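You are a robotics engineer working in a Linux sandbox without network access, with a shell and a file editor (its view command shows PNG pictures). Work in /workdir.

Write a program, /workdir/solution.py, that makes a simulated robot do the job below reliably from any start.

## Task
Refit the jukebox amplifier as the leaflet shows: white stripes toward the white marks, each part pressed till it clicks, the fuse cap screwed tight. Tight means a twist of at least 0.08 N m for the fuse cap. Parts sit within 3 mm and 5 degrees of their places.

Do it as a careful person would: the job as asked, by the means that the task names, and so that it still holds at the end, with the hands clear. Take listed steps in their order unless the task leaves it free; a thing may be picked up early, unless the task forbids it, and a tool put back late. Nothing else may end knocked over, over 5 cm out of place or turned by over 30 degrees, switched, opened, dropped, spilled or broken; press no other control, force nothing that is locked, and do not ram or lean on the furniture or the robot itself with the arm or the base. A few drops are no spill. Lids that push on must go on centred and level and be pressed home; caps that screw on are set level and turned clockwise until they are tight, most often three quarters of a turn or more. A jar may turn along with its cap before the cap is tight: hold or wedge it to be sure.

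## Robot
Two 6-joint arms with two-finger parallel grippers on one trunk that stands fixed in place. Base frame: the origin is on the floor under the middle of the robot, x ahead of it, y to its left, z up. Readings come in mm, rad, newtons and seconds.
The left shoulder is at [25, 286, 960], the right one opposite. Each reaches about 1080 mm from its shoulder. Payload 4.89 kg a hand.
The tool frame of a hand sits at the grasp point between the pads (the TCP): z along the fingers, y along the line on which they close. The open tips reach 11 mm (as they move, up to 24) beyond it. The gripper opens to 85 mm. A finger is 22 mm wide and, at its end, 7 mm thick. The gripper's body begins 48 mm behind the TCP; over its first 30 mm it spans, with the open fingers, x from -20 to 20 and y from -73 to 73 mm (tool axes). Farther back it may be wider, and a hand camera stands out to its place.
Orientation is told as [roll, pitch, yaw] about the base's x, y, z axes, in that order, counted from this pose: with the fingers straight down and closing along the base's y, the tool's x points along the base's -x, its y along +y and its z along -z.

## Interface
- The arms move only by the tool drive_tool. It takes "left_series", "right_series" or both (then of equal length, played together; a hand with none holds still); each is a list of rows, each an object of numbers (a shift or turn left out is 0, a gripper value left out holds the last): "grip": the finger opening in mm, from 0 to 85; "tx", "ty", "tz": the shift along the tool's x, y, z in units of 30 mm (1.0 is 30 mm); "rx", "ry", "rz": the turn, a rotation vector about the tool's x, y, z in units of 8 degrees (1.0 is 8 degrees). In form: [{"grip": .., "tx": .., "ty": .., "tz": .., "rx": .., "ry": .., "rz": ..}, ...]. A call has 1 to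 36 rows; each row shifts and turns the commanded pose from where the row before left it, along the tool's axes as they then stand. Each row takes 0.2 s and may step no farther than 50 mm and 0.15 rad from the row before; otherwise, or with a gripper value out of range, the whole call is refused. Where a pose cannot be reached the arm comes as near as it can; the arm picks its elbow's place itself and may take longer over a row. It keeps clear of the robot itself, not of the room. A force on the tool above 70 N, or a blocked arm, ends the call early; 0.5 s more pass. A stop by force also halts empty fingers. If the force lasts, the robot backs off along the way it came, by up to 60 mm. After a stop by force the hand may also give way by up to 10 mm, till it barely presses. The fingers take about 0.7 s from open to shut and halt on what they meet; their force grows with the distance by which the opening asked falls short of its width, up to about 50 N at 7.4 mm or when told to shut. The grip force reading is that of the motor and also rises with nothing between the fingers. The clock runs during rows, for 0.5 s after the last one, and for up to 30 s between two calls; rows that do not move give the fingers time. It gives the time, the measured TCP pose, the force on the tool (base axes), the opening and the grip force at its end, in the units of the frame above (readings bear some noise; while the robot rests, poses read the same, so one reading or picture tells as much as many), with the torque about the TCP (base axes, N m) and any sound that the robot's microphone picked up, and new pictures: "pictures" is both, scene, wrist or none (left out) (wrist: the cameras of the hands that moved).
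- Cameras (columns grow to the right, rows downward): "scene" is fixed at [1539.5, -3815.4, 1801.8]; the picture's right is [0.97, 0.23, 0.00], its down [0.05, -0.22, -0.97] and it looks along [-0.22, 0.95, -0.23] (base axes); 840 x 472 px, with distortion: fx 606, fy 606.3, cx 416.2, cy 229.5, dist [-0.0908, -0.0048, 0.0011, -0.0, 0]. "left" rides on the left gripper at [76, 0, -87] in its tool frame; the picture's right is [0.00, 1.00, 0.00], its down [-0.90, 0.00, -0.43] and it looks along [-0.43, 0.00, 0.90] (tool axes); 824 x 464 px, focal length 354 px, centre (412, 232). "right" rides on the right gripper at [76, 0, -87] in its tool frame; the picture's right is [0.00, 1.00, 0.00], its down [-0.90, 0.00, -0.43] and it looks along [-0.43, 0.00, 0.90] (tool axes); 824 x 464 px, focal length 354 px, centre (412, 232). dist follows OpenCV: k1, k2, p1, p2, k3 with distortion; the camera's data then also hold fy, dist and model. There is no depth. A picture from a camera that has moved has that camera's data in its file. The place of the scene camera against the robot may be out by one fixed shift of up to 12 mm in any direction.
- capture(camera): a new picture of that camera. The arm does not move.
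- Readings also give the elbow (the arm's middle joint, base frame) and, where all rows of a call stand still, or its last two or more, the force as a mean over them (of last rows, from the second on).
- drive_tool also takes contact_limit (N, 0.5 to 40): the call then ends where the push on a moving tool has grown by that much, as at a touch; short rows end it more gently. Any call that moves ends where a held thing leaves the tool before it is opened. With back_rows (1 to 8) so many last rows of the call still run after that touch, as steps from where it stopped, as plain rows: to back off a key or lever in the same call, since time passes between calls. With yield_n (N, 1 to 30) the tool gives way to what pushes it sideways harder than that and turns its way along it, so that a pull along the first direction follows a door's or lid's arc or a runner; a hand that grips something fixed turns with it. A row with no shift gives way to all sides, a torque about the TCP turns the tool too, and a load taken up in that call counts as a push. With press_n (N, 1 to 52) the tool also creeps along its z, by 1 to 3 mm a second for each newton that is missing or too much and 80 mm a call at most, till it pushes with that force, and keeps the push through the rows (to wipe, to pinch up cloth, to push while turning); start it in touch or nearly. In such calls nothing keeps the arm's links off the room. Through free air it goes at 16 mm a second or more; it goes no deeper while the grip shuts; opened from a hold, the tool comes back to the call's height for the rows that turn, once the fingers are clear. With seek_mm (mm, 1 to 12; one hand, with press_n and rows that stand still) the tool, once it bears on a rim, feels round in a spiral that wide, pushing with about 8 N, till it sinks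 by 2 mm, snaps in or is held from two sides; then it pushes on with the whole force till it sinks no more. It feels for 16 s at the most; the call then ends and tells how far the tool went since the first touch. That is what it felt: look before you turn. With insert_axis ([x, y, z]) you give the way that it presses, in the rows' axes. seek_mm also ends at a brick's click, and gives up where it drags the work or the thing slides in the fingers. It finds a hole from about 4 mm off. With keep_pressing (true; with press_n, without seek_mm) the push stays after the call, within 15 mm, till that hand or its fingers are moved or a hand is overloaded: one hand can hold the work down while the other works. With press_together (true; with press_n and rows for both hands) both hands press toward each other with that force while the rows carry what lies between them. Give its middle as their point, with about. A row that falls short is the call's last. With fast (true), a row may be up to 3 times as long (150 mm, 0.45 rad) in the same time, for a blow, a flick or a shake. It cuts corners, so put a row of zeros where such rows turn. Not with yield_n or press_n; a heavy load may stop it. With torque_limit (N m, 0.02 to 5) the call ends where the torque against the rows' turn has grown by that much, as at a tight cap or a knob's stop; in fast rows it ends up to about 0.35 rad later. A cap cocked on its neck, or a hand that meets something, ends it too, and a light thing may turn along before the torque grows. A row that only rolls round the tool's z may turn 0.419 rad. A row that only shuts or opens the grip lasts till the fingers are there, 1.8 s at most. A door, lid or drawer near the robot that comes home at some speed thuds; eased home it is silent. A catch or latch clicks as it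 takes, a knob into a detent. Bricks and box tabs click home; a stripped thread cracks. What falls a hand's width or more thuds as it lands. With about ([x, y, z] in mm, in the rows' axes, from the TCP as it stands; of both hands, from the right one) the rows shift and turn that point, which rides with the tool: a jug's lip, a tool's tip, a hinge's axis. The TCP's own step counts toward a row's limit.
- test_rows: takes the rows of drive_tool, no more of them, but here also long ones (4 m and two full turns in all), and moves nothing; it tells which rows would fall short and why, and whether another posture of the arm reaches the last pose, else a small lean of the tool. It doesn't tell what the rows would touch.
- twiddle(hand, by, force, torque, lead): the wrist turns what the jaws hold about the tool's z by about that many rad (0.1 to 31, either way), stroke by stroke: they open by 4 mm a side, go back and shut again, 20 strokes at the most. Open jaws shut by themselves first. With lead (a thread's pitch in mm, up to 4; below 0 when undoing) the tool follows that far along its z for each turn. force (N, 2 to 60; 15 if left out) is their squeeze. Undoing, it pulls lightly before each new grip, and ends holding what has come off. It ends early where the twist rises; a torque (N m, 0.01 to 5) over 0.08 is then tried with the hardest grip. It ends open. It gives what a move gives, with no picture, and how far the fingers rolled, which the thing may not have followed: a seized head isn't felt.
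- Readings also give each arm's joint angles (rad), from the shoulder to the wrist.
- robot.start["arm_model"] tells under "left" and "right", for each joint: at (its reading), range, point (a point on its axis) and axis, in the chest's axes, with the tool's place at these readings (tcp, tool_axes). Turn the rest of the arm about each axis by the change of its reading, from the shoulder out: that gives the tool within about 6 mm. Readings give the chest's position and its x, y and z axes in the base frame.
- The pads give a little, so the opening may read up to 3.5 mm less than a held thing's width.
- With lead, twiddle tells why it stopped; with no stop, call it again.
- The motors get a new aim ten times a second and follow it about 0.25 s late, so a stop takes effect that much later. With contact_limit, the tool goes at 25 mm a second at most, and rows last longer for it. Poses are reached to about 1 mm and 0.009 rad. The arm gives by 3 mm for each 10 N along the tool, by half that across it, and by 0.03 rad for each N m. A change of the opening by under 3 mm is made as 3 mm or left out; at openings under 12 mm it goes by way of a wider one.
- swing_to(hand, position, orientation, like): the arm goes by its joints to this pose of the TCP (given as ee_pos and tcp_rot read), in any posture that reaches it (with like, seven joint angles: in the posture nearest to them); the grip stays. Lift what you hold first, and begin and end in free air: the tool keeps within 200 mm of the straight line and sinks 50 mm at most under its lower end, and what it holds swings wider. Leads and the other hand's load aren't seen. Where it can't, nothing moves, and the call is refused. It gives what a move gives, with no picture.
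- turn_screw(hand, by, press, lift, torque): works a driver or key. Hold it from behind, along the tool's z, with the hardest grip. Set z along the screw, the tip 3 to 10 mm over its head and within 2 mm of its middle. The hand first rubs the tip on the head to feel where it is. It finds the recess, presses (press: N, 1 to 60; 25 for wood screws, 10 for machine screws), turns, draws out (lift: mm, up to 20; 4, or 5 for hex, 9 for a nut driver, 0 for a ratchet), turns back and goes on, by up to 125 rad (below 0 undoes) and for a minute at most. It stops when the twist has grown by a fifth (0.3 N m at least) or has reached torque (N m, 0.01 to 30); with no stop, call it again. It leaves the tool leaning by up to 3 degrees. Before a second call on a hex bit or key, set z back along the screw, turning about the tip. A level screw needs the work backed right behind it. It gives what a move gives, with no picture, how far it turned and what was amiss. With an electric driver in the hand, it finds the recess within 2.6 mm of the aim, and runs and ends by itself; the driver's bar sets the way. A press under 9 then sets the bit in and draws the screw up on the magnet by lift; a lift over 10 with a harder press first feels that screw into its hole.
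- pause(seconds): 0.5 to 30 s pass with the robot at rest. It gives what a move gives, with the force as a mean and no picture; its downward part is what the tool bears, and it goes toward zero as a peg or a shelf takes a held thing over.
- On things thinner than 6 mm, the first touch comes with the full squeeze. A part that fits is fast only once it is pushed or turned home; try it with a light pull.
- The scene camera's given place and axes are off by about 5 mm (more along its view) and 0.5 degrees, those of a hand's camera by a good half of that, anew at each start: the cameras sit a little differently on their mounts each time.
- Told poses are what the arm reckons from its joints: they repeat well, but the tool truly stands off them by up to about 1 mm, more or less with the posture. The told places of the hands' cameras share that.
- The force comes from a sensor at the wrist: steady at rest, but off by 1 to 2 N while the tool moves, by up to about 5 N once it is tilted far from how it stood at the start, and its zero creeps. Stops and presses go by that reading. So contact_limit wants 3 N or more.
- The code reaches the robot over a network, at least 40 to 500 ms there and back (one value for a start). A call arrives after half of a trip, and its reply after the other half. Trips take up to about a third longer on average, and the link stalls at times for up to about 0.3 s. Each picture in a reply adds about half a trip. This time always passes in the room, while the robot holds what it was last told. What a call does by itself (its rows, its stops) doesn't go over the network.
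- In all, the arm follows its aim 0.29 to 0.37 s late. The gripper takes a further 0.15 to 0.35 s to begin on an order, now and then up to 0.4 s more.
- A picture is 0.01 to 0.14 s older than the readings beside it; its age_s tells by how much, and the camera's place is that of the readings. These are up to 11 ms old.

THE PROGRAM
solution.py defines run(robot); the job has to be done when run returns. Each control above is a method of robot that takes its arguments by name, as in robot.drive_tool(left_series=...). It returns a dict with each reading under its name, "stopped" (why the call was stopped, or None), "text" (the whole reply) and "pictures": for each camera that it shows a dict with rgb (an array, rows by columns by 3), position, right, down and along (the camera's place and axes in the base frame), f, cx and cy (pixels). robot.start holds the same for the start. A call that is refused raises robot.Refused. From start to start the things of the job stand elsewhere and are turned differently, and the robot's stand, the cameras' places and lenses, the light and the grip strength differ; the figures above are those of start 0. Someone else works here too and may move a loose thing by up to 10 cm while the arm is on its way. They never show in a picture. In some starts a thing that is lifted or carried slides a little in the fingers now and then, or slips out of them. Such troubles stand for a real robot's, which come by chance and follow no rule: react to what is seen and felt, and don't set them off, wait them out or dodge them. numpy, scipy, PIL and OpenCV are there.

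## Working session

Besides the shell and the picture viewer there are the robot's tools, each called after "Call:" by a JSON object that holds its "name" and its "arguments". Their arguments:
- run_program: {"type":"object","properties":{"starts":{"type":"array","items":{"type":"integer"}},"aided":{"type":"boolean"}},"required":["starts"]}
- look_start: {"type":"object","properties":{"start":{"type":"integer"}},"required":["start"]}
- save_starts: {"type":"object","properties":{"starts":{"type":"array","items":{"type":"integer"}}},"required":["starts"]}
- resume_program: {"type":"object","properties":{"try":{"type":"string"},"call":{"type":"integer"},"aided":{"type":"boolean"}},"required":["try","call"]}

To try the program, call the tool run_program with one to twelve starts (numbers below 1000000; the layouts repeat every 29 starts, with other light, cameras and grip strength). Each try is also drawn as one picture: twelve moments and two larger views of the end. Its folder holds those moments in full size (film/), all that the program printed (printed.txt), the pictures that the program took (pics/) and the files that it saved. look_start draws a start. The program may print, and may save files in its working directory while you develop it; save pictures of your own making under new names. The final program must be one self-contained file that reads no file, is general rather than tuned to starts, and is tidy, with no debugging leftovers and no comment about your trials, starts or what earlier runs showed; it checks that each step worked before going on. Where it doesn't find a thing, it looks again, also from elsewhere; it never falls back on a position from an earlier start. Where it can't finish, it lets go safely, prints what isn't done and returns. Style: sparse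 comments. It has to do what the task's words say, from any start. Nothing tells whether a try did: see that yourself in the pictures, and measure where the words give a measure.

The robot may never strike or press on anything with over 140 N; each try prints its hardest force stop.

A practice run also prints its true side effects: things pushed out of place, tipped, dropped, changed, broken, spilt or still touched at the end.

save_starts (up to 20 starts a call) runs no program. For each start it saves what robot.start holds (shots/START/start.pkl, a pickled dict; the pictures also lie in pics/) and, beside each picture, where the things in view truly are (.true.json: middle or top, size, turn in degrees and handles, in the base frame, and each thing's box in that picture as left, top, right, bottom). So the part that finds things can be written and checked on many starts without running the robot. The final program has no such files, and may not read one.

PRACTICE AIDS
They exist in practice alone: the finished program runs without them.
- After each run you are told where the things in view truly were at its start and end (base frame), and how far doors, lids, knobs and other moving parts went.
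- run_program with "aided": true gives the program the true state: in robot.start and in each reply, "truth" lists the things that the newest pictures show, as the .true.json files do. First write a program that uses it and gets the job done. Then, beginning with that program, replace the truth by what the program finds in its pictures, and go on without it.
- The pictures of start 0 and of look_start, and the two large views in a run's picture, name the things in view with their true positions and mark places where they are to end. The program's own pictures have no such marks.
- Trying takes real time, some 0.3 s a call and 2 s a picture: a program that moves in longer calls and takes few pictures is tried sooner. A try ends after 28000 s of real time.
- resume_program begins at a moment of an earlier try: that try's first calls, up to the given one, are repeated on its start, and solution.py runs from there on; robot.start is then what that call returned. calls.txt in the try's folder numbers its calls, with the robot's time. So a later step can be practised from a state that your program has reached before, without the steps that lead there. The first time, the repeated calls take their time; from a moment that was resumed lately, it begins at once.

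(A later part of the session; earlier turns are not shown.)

Call:
{"name": "run_program", "arguments": {"starts": [21,22,23,24,25,26,27,28], "aided": true}}

```text
start 21: the program ran to its end; ended at 76 s after 40 calls; force stops 0; side effects: none; picture: runs/021_start21/film.png
truly, at the start (base frame, mm): amplifier chassis middle [766.0, 104.0, 787.0], turned -48.0 degrees; cartridge fuse middle [793.0, -194.0, 750.0], turned -45.0 degrees; small valve middle [808.0, -361.0, 740.0], turned -115.0 degrees; valve shield middle [644.0, 349.0, 744.0], turned 36.0 degrees; small valve middle [791.0, -262.0, 740.0], turned -163.0 degrees; valve shield middle [543.0, 51.0, 744.0], turned -163.0 degrees; small valve middle [721.0, -191.0, 740.0], turned 114.0 degrees; valve shield middle [490.0, 271.0, 744.0], turned 74.0 degrees; capacitor middle [975.0, -76.0, 747.0], turned 73.0 degrees; tall valve middle [896.0, -354.0, 750.0], turned 106.0 degrees; output valve middle [745.0, -128.0, 746.0], turned -83.0 degrees; output valve middle [743.0, -274.0, 746.0], turned 149.0 degrees; fuse cap middle [558.0, 121.0, 742.0], turned 109.0 degrees; pilot bulb middle [648.0, -152.0, 735.0], turned -115.0 degrees; lamp cover middle [591.0, -16.0, 741.0], turned 59.0 degrees; volume knob middle [587.0, -95.0, 740.0], turned 89.0 degrees
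truly, at the end (base frame, mm): amplifier chassis middle [766.0, 104.0, 787.0], turned -48.0 degrees; cartridge fuse middle [793.0, -194.0, 750.0], turned -45.0 degrees; small valve middle [808.0, -361.0, 740.0], turned -115.0 degrees; small valve middle [791.0, -262.0, 740.0], turned -163.0 degrees; valve shield middle [543.0, 51.0, 744.0], turned -163.0 degrees; valve shield middle [490.0, 271.0, 744.0], turned 74.0 degrees; capacitor middle [975.0, -76.0, 747.0], turned 73.0 degrees; tall valve middle [896.0, -354.0, 750.0], turned 106.0 degrees; output valve middle [745.0, -128.0, 746.0], turned -83.0 degrees; output valve middle [743.0, -274.0, 746.0], turned 149.0 degrees; fuse cap middle [558.0, 121.0, 742.0], turned 109.0 degrees; pilot bulb middle [648.0, -152.0, 735.0], turned -115.0 degrees; lamp cover middle [591.0, -16.0, 741.0], turned 59.0 degrees; volume knob middle [587.0, -95.0, 740.0], turned 89.0 degrees; amplifier leaflet middle [925.0, 254.0, 863.0], turned -45.0 degrees; valve block middle [875.0, -190.0, 739.0], turned -45.0 degrees

start 22: the program ran to its end; ended at 90 s after 40 calls; force stops 0; side effects: none; picture: runs/021_start22/film.png
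truly, at the start (base frame, mm): amplifier chassis middle [750.0, 162.0, 787.0], turned -47.0 degrees; cartridge fuse middle [790.0, -118.0, 750.0], turned -44.0 degrees; small valve middle [674.0, -159.0, 740.0], turned 173.0 degrees; valve shield middle [685.0, -100.0, 744.0], turned -175.0 degrees; small valve middle [901.0, 41.0, 740.0], turned -46.0 degrees; valve shield middle [527.0, 68.0, 744.0], turned -98.0 degrees; small valve middle [718.0, -50.0, 740.0], turned -50.0 degrees; valve shield middle [668.0, 364.0, 744.0], turned 143.0 degrees; capacitor middle [1001.0, 1.0, 747.0], turned 153.0 degrees; tall valve middle [659.0, 0.0, 750.0], turned 63.0 degrees; output valve middle [939.0, -262.0, 746.0], turned 145.0 degrees; output valve middle [785.0, -231.0, 746.0], turned -154.0 degrees; fuse cap middle [540.0, 300.0, 742.0], turned 43.0 degrees; pilot bulb middle [846.0, -286.0, 735.0], turned 19.0 degrees; lamp cover middle [482.0, 170.0, 741.0], turned -32.0 degrees; volume knob middle [450.0, 109.0, 740.0], turned -172.0 degrees
truly, at the end (base frame, mm): amplifier chassis middle [750.0, 162.0, 787.0], turned -47.0 degrees; cartridge fuse middle [790.0, -118.0, 750.0], turned -44.0 degrees; small valve middle [674.0, -159.0, 740.0], turned 173.0 degrees; valve shield middle [685.0, -100.0, 744.0], turned -175.0 degrees; small valve middle [901.0, 41.0, 740.0], turned -46.0 degrees; valve shield middle [527.0, 68.0, 744.0], turned -98.0 degrees; small valve middle [718.0, -50.0, 740.0], turned -50.0 degrees; valve shield middle [668.0, 364.0, 744.0], turned 143.0 degrees; capacitor middle [1001.0, 1.0, 747.0], turned 153.0 degrees; tall valve middle [659.0, 0.0, 750.0], turned 63.0 degrees; output valve middle [939.0, -262.0, 746.0], turned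 145.0 degrees; output valve middle [785.0, -231.0, 746.0], turned -154.0 degrees; fuse cap middle [540.0, 300.0, 742.0], turned 43.0 degrees; pilot bulb middle [846.0, -286.0, 735.0], turned 19.0 degrees; lamp cover middle [482.0, 170.0, 741.0], turned -32.0 degrees; volume knob middle [450.0, 109.0, 740.0], turned -172.0 degrees

start 23: the program ran to its end; ended at 80 s after 40 calls; force stops 0; side effects: none; picture: runs/021_start23/film.png
truly, at the start (base frame, mm): amplifier chassis middle [762.0, 157.0, 787.0], turned -49.0 degrees; cartridge fuse middle [793.0, -124.0, 750.0], turned -45.0 degrees; small valve middle [810.0, -196.0, 740.0], turned 148.0 degrees; valve shield middle [537.0, 268.0, 744.0], turned -98.0 degrees; small valve middle [699.0, -101.0, 740.0], turned -159.0 degrees; valve shield middle [431.0, 319.0, 744.0], turned -67.0 degrees; small valve middle [730.0, -127.0, 740.0], turned -48.0 degrees; valve shield middle [498.0, 94.0, 744.0], turned -109.0 degrees; capacitor middle [834.0, -292.0, 747.0], turned -45.0 degrees; tall valve middle [906.0, -283.0, 750.0], turned 112.0 degrees; output valve middle [631.0, 82.0, 746.0], turned -128.0 degrees; output valve middle [721.0, -46.0, 746.0], turned -86.0 degrees; fuse cap middle [611.0, 10.0, 742.0], turned 98.0 degrees; pilot bulb middle [759.0, -95.0, 735.0], turned 33.0 degrees; lamp cover middle [552.0, 131.0, 741.0], turned -59.0 degrees; volume knob middle [444.0, 162.0, 740.0], turned 171.0 degrees
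truly, at the end (base frame, mm): amplifier chassis middle [762.0, 157.0, 787.0], turned -49.0 degrees; cartridge fuse middle [793.0, -124.0, 750.0], turned -45.0 degrees; small valve middle [810.0, -196.0, 740.0], turned 148.0 degrees; valve shield middle [537.0, 268.0, 744.0], turned -98.0 degrees; small valve middle [699.0, -101.0, 740.0], turned -159.0 degrees; valve shield middle [431.0, 319.0, 744.0], turned -67.0 degrees; valve shield middle [498.0, 94.0, 744.0], turned -109.0 degrees; capacitor middle [834.0, -292.0, 747.0], turned -45.0 degrees; tall valve middle [906.0, -283.0, 750.0], turned 112.0 degrees; output valve middle [631.0, 82.0, 746.0], turned -128.0 degrees; output valve middle [721.0, -46.0, 746.0], turned -86.0 degrees; fuse cap middle [611.0, 10.0, 742.0], turned 98.0 degrees; pilot bulb middle [759.0, -95.0, 735.0], turned 33.0 degrees; lamp cover middle [552.0, 131.0, 741.0], turned -59.0 degrees; amplifier leaflet middle [891.0, 345.0, 863.0], turned -45.0 degrees; valve block middle [875.0, -119.0, 739.0], turned -45.0 degrees

start 24: the program ran to its end; ended at 87 s after 39 calls; force stops 0; side effects: none; picture: runs/021_start24/film.png
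truly, at the start (base frame, mm): amplifier chassis middle [747.0, 159.0, 787.0], turned 136.0 degrees; cartridge fuse middle [828.0, -159.0, 750.0], turned -45.0 degrees; small valve middle [800.0, -67.0, 740.0], turned 39.0 degrees; valve shield middle [657.0, 377.0, 744.0], turned 36.0 degrees; small valve middle [1014.0, -114.0, 740.0], turned 24.0 degrees; valve shield middle [568.0, -12.0, 744.0], turned 89.0 degrees; small valve middle [942.0, 12.0, 740.0], turned 3.0 degrees; valve shield middle [617.0, 79.0, 744.0], turned -86.0 degrees; capacitor middle [949.0, -332.0, 747.0], turned -104.0 degrees; tall valve middle [746.0, -192.0, 750.0], turned 54.0 degrees; output valve middle [712.0, -57.0, 746.0], turned -80.0 degrees; output valve middle [634.0, -90.0, 746.0], turned -88.0 degrees; fuse cap middle [589.0, 282.0, 742.0], turned -113.0 degrees; pilot bulb middle [543.0, 84.0, 735.0], turned -118.0 degrees; lamp cover middle [601.0, 426.0, 741.0], turned 86.0 degrees; volume knob middle [526.0, 236.0, 740.0], turned -54.0 degrees
truly, at the end (base frame, mm): amplifier chassis middle [747.0, 159.0, 787.0], turned 136.0 degrees; cartridge fuse middle [828.0, -159.0, 750.0], turned -45.0 degrees; small valve middle [800.0, -67.0, 740.0], turned 39.0 degrees; valve shield middle [568.0, -12.0, 744.0], turned 89.0 degrees; small valve middle [942.0, 12.0, 740.0], turned 3.0 degrees; valve shield middle [617.0, 79.0, 744.0], turned -86.0 degrees; capacitor middle [949.0, -332.0, 747.0], turned -104.0 degrees; tall valve middle [746.0, -192.0, 750.0], turned 54.0 degrees; output valve middle [712.0, -57.0, 746.0], turned -80.0 degrees; output valve middle [634.0, -90.0, 746.0], turned -88.0 degrees; fuse cap middle [589.0, 282.0, 742.0], turned -113.0 degrees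; pilot bulb middle [543.0, 84.0, 735.0], turned -118.0 degrees; volume knob middle [526.0, 236.0, 740.0], turned -54.0 degrees; amplifier leaflet middle [952.0, 266.0, 863.0], turned -46.0 degrees; valve block middle [911.0, -154.0, 739.0], turned -45.0 degrees

start 25: the program ran to its end; ended at 79 s after 40 calls; force stops 0; side effects: none; picture: runs/021_start25/film.png
truly, at the start (base frame, mm): amplifier chassis middle [705.0, 27.0, 787.0], turned -43.0 degrees; cartridge fuse middle [722.0, -265.0, 750.0], turned -45.0 degrees; small valve middle [725.0, -458.0, 740.0], turned 176.0 degrees; valve shield middle [511.0, -1.0, 744.0], turned -145.0 degrees; small valve middle [629.0, -210.0, 740.0], turned -119.0 degrees; valve shield middle [452.0, 105.0, 744.0], turned -96.0 degrees; small valve middle [687.0, -296.0, 740.0], turned -178.0 degrees; valve shield middle [354.0, -33.0, 744.0], turned 25.0 degrees; capacitor middle [700.0, -201.0, 747.0], turned -43.0 degrees; tall valve middle [910.0, -133.0, 750.0], turned -44.0 degrees; output valve middle [467.0, -130.0, 746.0], turned -54.0 degrees; output valve middle [793.0, -455.0, 746.0], turned -47.0 degrees; pilot bulb middle [542.0, -182.0, 735.0], turned 158.0 degrees; lamp cover middle [413.0, -7.0, 741.0], turned 38.0 degrees; volume knob middle [652.0, -115.0, 740.0], turned 9.0 degrees; amplifier leaflet middle [855.0, 183.0, 863.0], turned -45.0 degrees
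truly, at the end (base frame, mm): amplifier chassis middle [705.0, 27.0, 787.0], turned -43.0 degrees; cartridge fuse middle [722.0, -265.0, 750.0], turned -45.0 degrees; valve shield middle [511.0, -1.0, 744.0], turned -145.0 degrees; small valve middle [629.0, -210.0, 740.0], turned -119.0 degrees; valve shield middle [452.0, 105.0, 744.0], turned -96.0 degrees; valve shield middle [354.0, -33.0, 744.0], turned 25.0 degrees; capacitor middle [700.0, -201.0, 747.0], turned -43.0 degrees; tall valve middle [910.0, -133.0, 750.0], turned -44.0 degrees; output valve middle [467.0, -130.0, 746.0], turned -54.0 degrees; output valve middle [793.0, -455.0, 746.0], turned -47.0 degrees; volume knob middle [652.0, -115.0, 740.0], turned 9.0 degrees; amplifier leaflet middle [855.0, 183.0, 863.0], turned -45.0 degrees; valve block middle [805.0, -260.0, 739.0], turned -45.0 degrees

start 26: the program ran to its end; ended at 87 s after 40 calls; force stops 0; side effects: none; picture: runs/021_start26/film.png
truly, at the start (base frame, mm): amplifier chassis middle [745.0, 162.0, 787.0], turned -48.0 degrees; cartridge fuse middle [797.0, -130.0, 750.0], turned -45.0 degrees; small valve middle [641.0, -69.0, 740.0], turned -47.0 degrees; valve shield middle [560.0, 101.0, 744.0], turned -93.0 degrees; small valve middle [919.0, 49.0, 740.0], turned 17.0 degrees; valve shield middle [390.0, 205.0, 744.0], turned 45.0 degrees; small valve middle [692.0, -131.0, 740.0], turned -24.0 degrees; valve shield middle [648.0, 385.0, 744.0], turned 62.0 degrees; capacitor middle [709.0, -45.0, 747.0], turned -130.0 degrees; tall valve middle [1013.0, -66.0, 752.0], turned 83.0 degrees; output valve middle [736.0, -165.0, 746.0], turned -133.0 degrees; output valve middle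 [972.0, 39.0, 746.0], turned -156.0 degrees; fuse cap middle [523.0, 192.0, 742.0], turned 163.0 degrees; pilot bulb middle [831.0, -307.0, 735.0], turned 81.0 degrees; lamp cover middle [540.0, 316.0, 741.0], turned 126.0 degrees; volume knob middle [627.0, 70.0, 740.0], turned 29.0 degrees
truly, at the end (base frame, mm): amplifier chassis middle [745.0, 162.0, 787.0], turned -48.0 degrees; cartridge fuse middle [797.0, -130.0, 750.0], turned -45.0 degrees; small valve middle [641.0, -69.0, 740.0], turned -47.0 degrees; valve shield middle [560.0, 101.0, 744.0], turned -93.0 degrees; valve shield middle [390.0, 205.0, 744.0], turned 45.0 degrees; capacitor middle [709.0, -45.0, 747.0], turned -130.0 degrees; tall valve middle [1013.0, -66.0, 752.0], turned 83.0 degrees; output valve middle [736.0, -165.0, 746.0], turned -133.0 degrees; output valve middle [972.0, 39.0, 746.0], turned -156.0 degrees; fuse cap middle [523.0, 192.0, 742.0], turned 163.0 degrees; pilot bulb middle [831.0, -307.0, 735.0], turned 81.0 degrees; volume knob middle [627.0, 70.0, 740.0], turned 29.0 degrees; amplifier leaflet middle [976.0, 260.0, 863.0], turned -43.0 degrees; valve block middle [880.0, -124.0, 739.0], turned -45.0 degrees

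start 27: the program ran to its end; ended at 76 s after 40 calls; force stops 0; side effects: none; picture: runs/021_start27/film.png
truly, at the start (base frame, mm): amplifier chassis middle [717.0, 1.0, 787.0], turned -44.0 degrees; cartridge fuse middle [757.0, -301.0, 750.0], turned -45.0 degrees; small valve middle [713.0, -325.0, 740.0], turned -17.0 degrees; valve shield middle [356.0, 1.0, 744.0], turned 67.0 degrees; small valve middle [905.0, -430.0, 740.0], turned 75.0 degrees; valve shield middle [530.0, -14.0, 744.0], turned -132.0 degrees; small valve middle [817.0, -439.0, 740.0], turned 32.0 degrees; valve shield middle [604.0, 220.0, 744.0], turned -148.0 degrees; capacitor middle [1001.0, -193.0, 747.0], turned 66.0 degrees; tall valve middle [639.0, -170.0, 750.0], turned 145.0 degrees; output valve middle [922.0, -114.0, 746.0], turned 21.0 degrees; output valve middle [545.0, -192.0, 746.0], turned -137.0 degrees; pilot bulb middle [688.0, -241.0, 735.0], turned 104.0 degrees; lamp cover middle [525.0, 252.0, 741.0], turned 143.0 degrees; volume knob middle [539.0, 123.0, 740.0], turned 11.0 degrees; amplifier leaflet middle [889.0, 132.0, 863.0], turned -45.0 degrees
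truly, at the end (base frame, mm): amplifier chassis middle [717.0, 1.0, 787.0], turned -44.0 degrees; cartridge fuse middle [757.0, -301.0, 750.0], turned -45.0 degrees; small valve middle [713.0, -325.0, 740.0], turned -17.0 degrees; valve shield middle [356.0, 1.0, 744.0], turned 67.0 degrees; small valve middle [905.0, -430.0, 740.0], turned 75.0 degrees; valve shield middle [530.0, -14.0, 744.0], turned -132.0 degrees; small valve middle [817.0, -439.0, 740.0], turned 32.0 degrees; capacitor middle [1001.0, -193.0, 747.0], turned 66.0 degrees; tall valve middle [639.0, -170.0, 750.0], turned 145.0 degrees; output valve middle [922.0, -114.0, 746.0], turned 21.0 degrees; output valve middle [545.0, -192.0, 746.0], turned -137.0 degrees; volume knob middle [539.0, 123.0, 740.0], turned 11.0 degrees; amplifier leaflet middle [889.0, 132.0, 863.0], turned -45.0 degrees; valve block middle [840.0, -296.0, 739.0], turned -45.0 degrees

start 28: the program ran to its end; ended at 80 s after 40 calls; force stops 0; side effects: none; picture: runs/021_start28/film.png
truly, at the start (base frame, mm): amplifier chassis middle [775.0, 86.0, 787.0], turned -50.0 degrees; cartridge fuse middle [798.0, -194.0, 750.0], turned -47.0 degrees; small valve middle [570.0, -36.0, 740.0], turned 67.0 degrees; valve shield middle [684.0, -58.0, 744.0], turned 46.0 degrees; small valve middle [998.0, -163.0, 740.0], turned 11.0 degrees; valve shield middle [547.0, 87.0, 744.0], turned -65.0 degrees; small valve middle [738.0, -107.0, 740.0], turned -99.0 degrees; valve shield middle [415.0, 82.0, 744.0], turned 16.0 degrees; capacitor middle [623.0, -90.0, 747.0], turned -135.0 degrees; tall valve middle [726.0, -260.0, 750.0], turned 99.0 degrees; output valve middle [878.0, -100.0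, 782.0], turned -2.0 degrees; output valve middle [996.0, -34.0, 746.0], turned 28.0 degrees; fuse cap middle [582.0, 353.0, 742.0], turned -146.0 degrees; pilot bulb middle [779.0, -341.0, 735.0], turned 112.0 degrees; lamp cover middle [577.0, 220.0, 741.0], turned 97.0 degrees; volume knob middle [579.0, -140.0, 740.0], turned 152.0 degrees
truly, at the end (base frame, mm): amplifier chassis middle [775.0, 86.0, 787.0], turned -50.0 degrees; cartridge fuse middle [798.0, -194.0, 750.0], turned -47.0 degrees; small valve middle [570.0, -36.0, 740.0], turned 67.0 degrees; valve shield middle [684.0, -58.0, 744.0], turned 46.0 degrees; small valve middle [998.0, -163.0, 740.0], turned 11.0 degrees; valve shield middle [547.0, 87.0, 744.0], turned -65.0 degrees; small valve middle [738.0, -107.0, 740.0], turned -99.0 degrees; valve shield middle [415.0, 82.0, 744.0], turned 16.0 degrees; capacitor middle [623.0, -90.0, 747.0], turned -135.0 degrees; tall valve middle [726.0, -260.0, 750.0], turned 99.0 degrees; output valve middle [878.0, -100.0, 782.0], turned -2.0 degrees; output valve middle [996.0, -34.0, 746.0], turned 28.0 degrees; lamp cover middle [577.0, 220.0, 741.0], turned 97.0 degrees; volume knob middle [579.0, -140.0, 740.0], turned 152.0 degrees; amplifier leaflet middle [925.0, 254.0, 863.0], turned -45.0 degrees; valve block middle [881.0, -192.0, 739.0], turned -47.0 degrees
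```

```bash
cd /workdir; for d in runs/019_* runs/020_* runs/021_*; do s=${d##*start}; mv $d/log.pkl data/$s.pkl; cat $d/printed.txt; done; ls data | wc -l
```

```text
29
```

```bash
cd /workdir && cat src/a_geometry.py src/b_model.py src/c_view.py
```

```text
"""Refits the jukebox amplifier with both arms, seeing through the hand cameras."""
import itertools
from dataclasses import dataclass

import cv2
import numpy as np
from scipy.optimize import least_squares
from scipy.sparse.csgraph import dijkstra
from scipy.spatial.transform import Rotation

# ---------------------------------------------------------------- geometry (mm, rad)

UP = np.array([0.0, 0.0, 1.0])
DEG = np.pi / 180
inv, norm = np.linalg.inv, np.linalg.norm


def unit(v):
    v = np.asarray(v, float)
    return v / np.maximum(norm(v, axis=-1, keepdims=True), 1e-12)


def frame(position=(0, 0, 0), axes=np.eye(3)):
    position, axes = np.asarray(position, float), np.asarray(axes)
    pose = np.zeros(np.broadcast_shapes(position.shape[:-1], axes.shape[:-2]) + (4, 4))
    pose[..., :3, :3], pose[..., :3, 3], pose[..., 3, 3] = axes, position, 1
    return pose


def vector(x, y, z):
    return np.stack(np.broadcast_arrays(x, y, z), -1).astype(float)


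def shift(x=0, y=0, z=0):
    return frame(vector(x, y, z))


def turn(x=0, y=0, z=0):
    v = vector(x, y, z)
    return frame(axes=Rotation.from_rotvec(v.reshape(-1, 3)).as_matrix().reshape(v.shape + (3,)))


def nudge(six):
    return shift(*six[:3]) @ turn(*six[3:])


def apply(pose, points):
    moved = np.asarray(points) @ np.swapaxes(pose[..., :3, :3], -1, -2)
    return moved + (pose[..., None, :3, 3] if pose.ndim > 2 else pose[:3, 3])


def angle_of(pose):
    return np.arccos(np.clip((np.trace(pose[..., :3, :3], axis1=-2, axis2=-1) - 1) / 2, -1, 1))


def wrap(angle):
    return (angle + np.pi) % (2 * np.pi) - np.pi


def combos(*axes):
    """Every combination of the given values, one array an axis."""
    return [a.ravel() for a in np.meshgrid(*axes, indexing='ij')]


def circle(n):
    return np.arange(n) * 2 * np.pi / n - np.pi


def between(a, b, step):
    rv = Rotation.from_matrix((inv(a) @ b)[:3, :3]).as_rotvec()
    n = int(np.ceil(max(norm(b[:3, 3] - a[:3, 3]) / step, norm(rv) / 0.12, 1)))
    t = np.arange(1, n + 1)[:, None] / n
    return frame(a[:3, 3] + (b[:3, 3] - a[:3, 3]) * t, (a @ turn(*(rv * t).T))[:, :3, :3])


class Failed(Exception):
    """A step did not work."""


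# ---------------------------------------------------------------- the arms

DOWN = turn(y=np.pi)
EYE = frame((76, 0, -87), unit([[0, 1, 0], [-0.9026, 0, -0.4305], [-0.4305, 0, 0.9026]]).T)
UPPER_ARM, FOREARM, SIDE, WRIST, HAND = 425, 392, 134, 100, 242
JOINTS_LOW = np.array([-2.9, -1.2, 0.16, -1.05, 0.35, -3.0])
JOINTS_HIGH = np.array([2.9, 1.85, 2.7, 4.6, 2.79, 3.0])


def tip(opening):
    """How far the fingertips reach beyond the TCP."""
    return np.sqrt(57.15 ** 2 - (opening / 2 - 5.3) ** 2) - 32.4


def hand_balls(opening):
    """Spheres (x, y, z, radius) that cover a hand, in its tool frame."""
    t, h = tip(opening), opening / 2

    def row(a, b, radius, n):
        return [(*p, radius) for p in np.linspace(a, b, n)]

    finger = [(x, h + y, t, 0) for x in (-11, 11) for y in (0, 7.5)]
    for x in (-7.3, 0, 7.3):
        finger += row((x, h + 3.75, t - 3.75), (x, h + 3.75, t - 31), 3.75, 5)
    for x in (-6.5, 6.5):
        finger += row((x, h + 7.6, t - 39), (x, h + 16, t - 45), 8, 2)
        finger += row((x, h + 25.6, t - 51), (x, 55 + h / 5, t - 88 - h / 4), 8, 5)
    for x in (-11.5, 11.5):
        finger += row((x, h + 7.6, t - 45), (x, 13, -77), 8.5, 5)
    finger += [(0, 44, -80, 13)]
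    body = row((0, -18, -88), (0, 18, -88), 24, 3) + row((0, 0, -112), (0, 0, -190), 40, 4)
    body += row((84, -8, -100), (84, 8, -100), 22, 2) + row((45, 0, -128), (68, 0, -116), 12, 2)
    body += [(-52, 0, z, 20) for z in (-92, -112)]
    return np.array(finger + [(x, -y, z, r) for x, y, z, r in finger] + body)


class Chain:
    """Kinematics of one arm with its elbow up."""

    def __init__(self, side, base):
        self.side, self.base = side, np.asarray(base, float)

    def forward(self, q):
        """The tool poses, and spheres along the wrist and the links."""
        s, a = self.side, [q[..., i, None] for i in range(6)]
        out = np.cos(a[0]) * [1, 0, 0] - s * np.sin(a[0]) * [0, 1, 0]
        across = -s * np.cross(UP, out)

        def ray(angle):
            return np.sin(angle) * out + np.cos(angle) * UP

        elbow = self.base + UPPER_ARM * ray(a[1])
        wrist = elbow + FOREARM * ray(a[1] + a[2])
        pitch = a[1] + a[2] - a[3] + np.pi / 2
        w = ray(pitch)
        z = np.sin(a[4]) * ray(pitch + np.pi / 2) + np.cos(a[4]) * across
        x = -np.cos(a[5]) * w + s * np.sin(a[5]) * np.cross(z, w)
        bend = wrist + SIDE * across
        knuckle = bend + WRIST * w
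        links = [elbow + (wrist - elbow) * t for t in np.linspace(0, 1, 7)]
        links += [wrist + 65 * across, bend, bend - 25 * w, bend + 50 * w, knuckle, knuckle - 25 * z]
        links += [elbow + 138 * across, (elbow + self.base) / 2 + 138 * across]
        links = np.stack(links, -2)
        tool = frame(knuckle + HAND * z, np.stack([x, np.cross(z, x), z], -1))
        return tool, np.concatenate([links, np.full(links.shape[:-1] + (1,), 56)], -1)

    def joints(self, tool):
        """The joint angles for tool poses, NaN where these are out of reach."""
        s, x, z = self.side, tool[..., :3, 0], tool[..., :3, 2]
        p = tool[..., :3, 3] - HAND * z - self.base
        with np.errstate(invalid='ignore', divide='ignore'):
            swing = np.arctan2(p[..., 1], p[..., 0]) + s * np.arcsin(SIDE / norm(p[..., :2], axis=-1))
            out = vector(np.cos(swing), np.sin(swing), 0)
            lean = np.arccos(-s * (z * np.cross(UP, out)).sum(-1))
            pitch = wrap(np.arctan2(-z[..., 2], (z * out).sum(-1)) - np.pi / 2) + np.pi / 2
            w = np.sin(pitch)[..., None] * out + np.cos(pitch)[..., None] * UP
            roll = np.arctan2(s * (x * np.cross(z, w)).sum(-1), -(x * w).sum(-1))
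            far, high = (p * out).sum(-1) - WRIST * np.sin(pitch), p[..., 2] - WRIST * np.cos(pitch)
            elbow = np.arccos((far ** 2 + high ** 2 - UPPER_ARM ** 2 - FOREARM ** 2) / (2 * UPPER_ARM * FOREARM))
            lift = np.arctan2(far, high) - np.arctan2(FOREARM * np.sin(elbow), UPPER_ARM + FOREARM * np.cos(elbow))
            q = np.stack([-s * swing, lift, elbow, lift + elbow - pitch + np.pi / 2, lean, roll], -1)
            return np.where(((q > JOINTS_LOW) & (q < JOINTS_HIGH)).all(-1, keepdims=True), q, np.nan)


# ---------------------------------------------------------------- the parts and the chassis

@dataclass(frozen=True)
class Kind:
    """A solid of revolution. Its frame has z from foot to top, and x toward the stripe if it has one."""
    name: str
    profile: tuple      # (z, radius) from the foot up
    zones: tuple        # (z up to which it goes, material)
    side_grip: float    # z at the middle of fingers that take it from the side
    top_grip: float     # z at the tips of fingers that take it from the top
    stands: bool = False
    keyed: bool = False

    @property
    def length(self):
        return self.profile[-1][0]

    @property
    def girth(self):
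        return max(r for _, r in self.profile)

    def radius(self, z):
        return np.interp(z, *np.transpose(self.profile))

    def width(self, low, high):
        return 2 * self.radius(np.linspace(low, high, 30)).max()

    def balls(self):
        z = np.linspace(0, self.length, int(self.length / 4) + 1)
        r = np.minimum(self.radius(z), np.minimum(z, self.length - z) + 0.3 * self.radius(z))
        return np.column_stack([0 * z, 0 * z, z, r])


OCTAL = ((0, 9.5), (10, 9.5), (10, 16.25), (28, 16.25))
BULB = Kind('pilot bulb', ((0, 3), (7, 3), (7, 5.2), (22, 5.2), (26, 3.5)), ((7, 'brass'), (26, 'cream')), 2, 15)
FUSE = Kind('fuse', ((0, 3), (32, 3)), ((32, 'metal'),), 6, 20, stands=True)
KNOB = Kind('volume knob', ((0, 15), (20, 15)), ((20, 'cream'),), -3, 4, stands=True)
COVER = Kind('lamp cover', ((0, 11), (30, 11), (35, 9), (37, 4)), ((37, 'red'),), 4, 17)
FUSE_CAP = Kind('fuse cap', ((0, 12.5), (25, 12.5)), ((25, 'black'),), -1, 12, stands=True)
SMALL = Kind('small valve', ((0, 6.4), (7, 6.4), (7, 10.3), (45, 10.3), (50, 6.5), (52, 1)),
             ((7, 'pins'), (52, 'glass')), 14, 28)
SHIELD = Kind('valve shield', ((0, 13.75), (58.5, 13.75), (60, 12.25)), ((60, 'metal'),), 16, 34)
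CAPACITOR = Kind('capacitor', OCTAL + ((28, 17), (76.5, 17), (78, 15.5)),
                 ((10, 'pins'), (28, 'black'), (78, 'blue')), 34, 50, keyed=True)
OUTPUT = Kind('output valve', OCTAL + ((28, 15), (77, 15), (85, 11.5), (88, 3)),
              ((10, 'pins'), (28, 'black'), (88, 'glass')), 40, 58, keyed=True)
TALL = Kind('tall valve', OCTAL + ((28, 15), (65, 21), (72, 21), (88, 14), (98, 13.7), (104, 8), (106, 2)),
            ((10, 'pins'), (28, 'brown'), (106, 'glass')), 19, 58, keyed=True)


@dataclass(frozen=True)
class Seat:
    """A place in the chassis frame: x along it, y to its back, z up from the table."""
    kind: Kind
    x: float
    y: float
    z: float        # of the part's foot when it is home
    mouth: float    # the highest that the foot can touch anything

    def pose(self):
        return shift(self.x, self.y, self.z) @ turn(z=-90 * DEG)


SMALL_SOCKETS = ((-120, -64), (-65, -64), (-10, -64))
OCTAL_SOCKETS = ((0, 68), (-35, 0), (35, 0), (-105, 0))
JOB = ([Seat(BULB, 52, -66, 56, 64), Seat(FUSE, 112, -6, 54, 74),
        Seat(KNOB, 115, -64, 58, 72), Seat(COVER, 52, -66, 55, 82), Seat(FUSE_CAP, 112, -6, 66, 86)]
       + [Seat(SMALL, x, y, 55.1, 62.1) for x, y in SMALL_SOCKETS]
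       + [Seat(SHIELD, x, y, 55, 107) for x, y in SMALL_SOCKETS]
       + [Seat(kind, x, y, 56.2, 66.2) for kind, (x, y) in zip((CAPACITOR, OUTPUT, OUTPUT, TALL), OCTAL_SOCKETS)])
KINDS = list(dict.fromkeys(seat.kind for seat in JOB))
USUAL_TABLE, DECK, BLOCK_TOP = 730, 50, 18


@dataclass
class Solid:
    """A box, or a cylinder along z."""
    pose: np.ndarray
    half: tuple
    round: bool = False


def chassis_solids(pose):
    posts = ([(x, y, 18.5, 66.2) for x, y in OCTAL_SOCKETS] + [(x, y, 12, 62.1) for x, y in SMALL_SOCKETS]
             + [(52, -66, 8, 64), (115, -64, 3, 72), (112, -6, 10, 64), (112, -6, 7.3, 74)])
    return ([Solid(pose @ shift(z=DECK / 2), (150, 95, DECK / 2))]
            + [Solid(pose @ shift(x, 60, 57), (35, 25, 57)) for x in (-105, 105)]
            + [Solid(pose @ shift(x, y, top / 2), (r, r, top / 2), True) for x, y, r, top in posts])


def part_solid(kind, pose):
    return Solid(pose @ shift(z=kind.length / 2), (kind.girth, kind.girth, kind.length / 2), True)


def placed(pose, balls):
    centres = apply(pose, balls[:, :3])
    return np.concatenate([centres, np.broadcast_to(balls[:, 3:], centres.shape[:-1] + (1,))], -1)


def gap_to_solids(balls, solids, far=40.0):
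    """The least gap, up to far, of each set of spheres (..., n, 4) to the solids."""
    flat = balls.reshape(-1, 4)
    gaps = np.full(len(flat), far)
    for solid in solids:
        p = np.abs((flat[:, :3] - solid.pose[:3, 3]) @ solid.pose[:3, :3])
        near = np.flatnonzero((p - solid.half).max(1) - flat[:, 3] < far)
        p = p[near]
        d = np.column_stack([norm(p[:, :2], axis=1), p[:, 2]]) - solid.half[1:] if solid.round else p - solid.half
        distance = norm(np.maximum(d, 0), axis=1) + np.minimum(d.max(1), 0)
        gaps[near] = np.minimum(gaps[near], distance - flat[near, 3])
    return gaps.reshape(balls.shape[:-1]).min(-1)


def gap_to_balls(balls, others):
    """The least gap of each set of spheres (..., n, 4) to other spheres."""
    a, b = balls[..., :3], others[..., :3]
    square = (a * a).sum(-1)[..., None] + (b * b).sum(-1)[..., None, :] - 2 * a @ np.swapaxes(b, -1, -2)
    return (np.sqrt(np.maximum(square, 0)) - balls[..., 3:] - others[..., None, :, 3]).min((-1, -2))


# ---------------------------------------------------------------- pictures

class View:
    """A hand camera's picture, with the pixels that the robot itself covers."""

    def __init__(self, picture, arm, robot_balls):
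        self.rgb, self.hand, self.tool, self.mount = picture['rgb'], arm.name, arm.measured, arm.mount
        self.focal, self.centre = picture['f'], np.array([picture['cx'], picture['cy']]) - 0.5
        self.robot_balls = robot_balls

    @property
    def camera(self):
        return self.tool @ EYE @ nudge(self.mount)

    def project(self, points, camera=None):
        p = apply(inv(self.camera if camera is None else camera), points)
        return p[..., :2] / np.maximum(p[..., 2:], 1e-3) * self.focal + self.centre


def aimed(target, direction, distance, roll):
    """Tool poses whose camera looks along direction and has the target clear of the fingers."""
    along = unit(direction)
    right = unit(np.cross(along, vector(np.cos(roll), np.sin(roll), 0)))
    camera = frame(target - along * np.reshape(distance, (-1, 1)), np.stack([right, np.cross(along, right), along], -1))
    return camera @ turn(x=-10 * DEG) @ inv(EYE)
```

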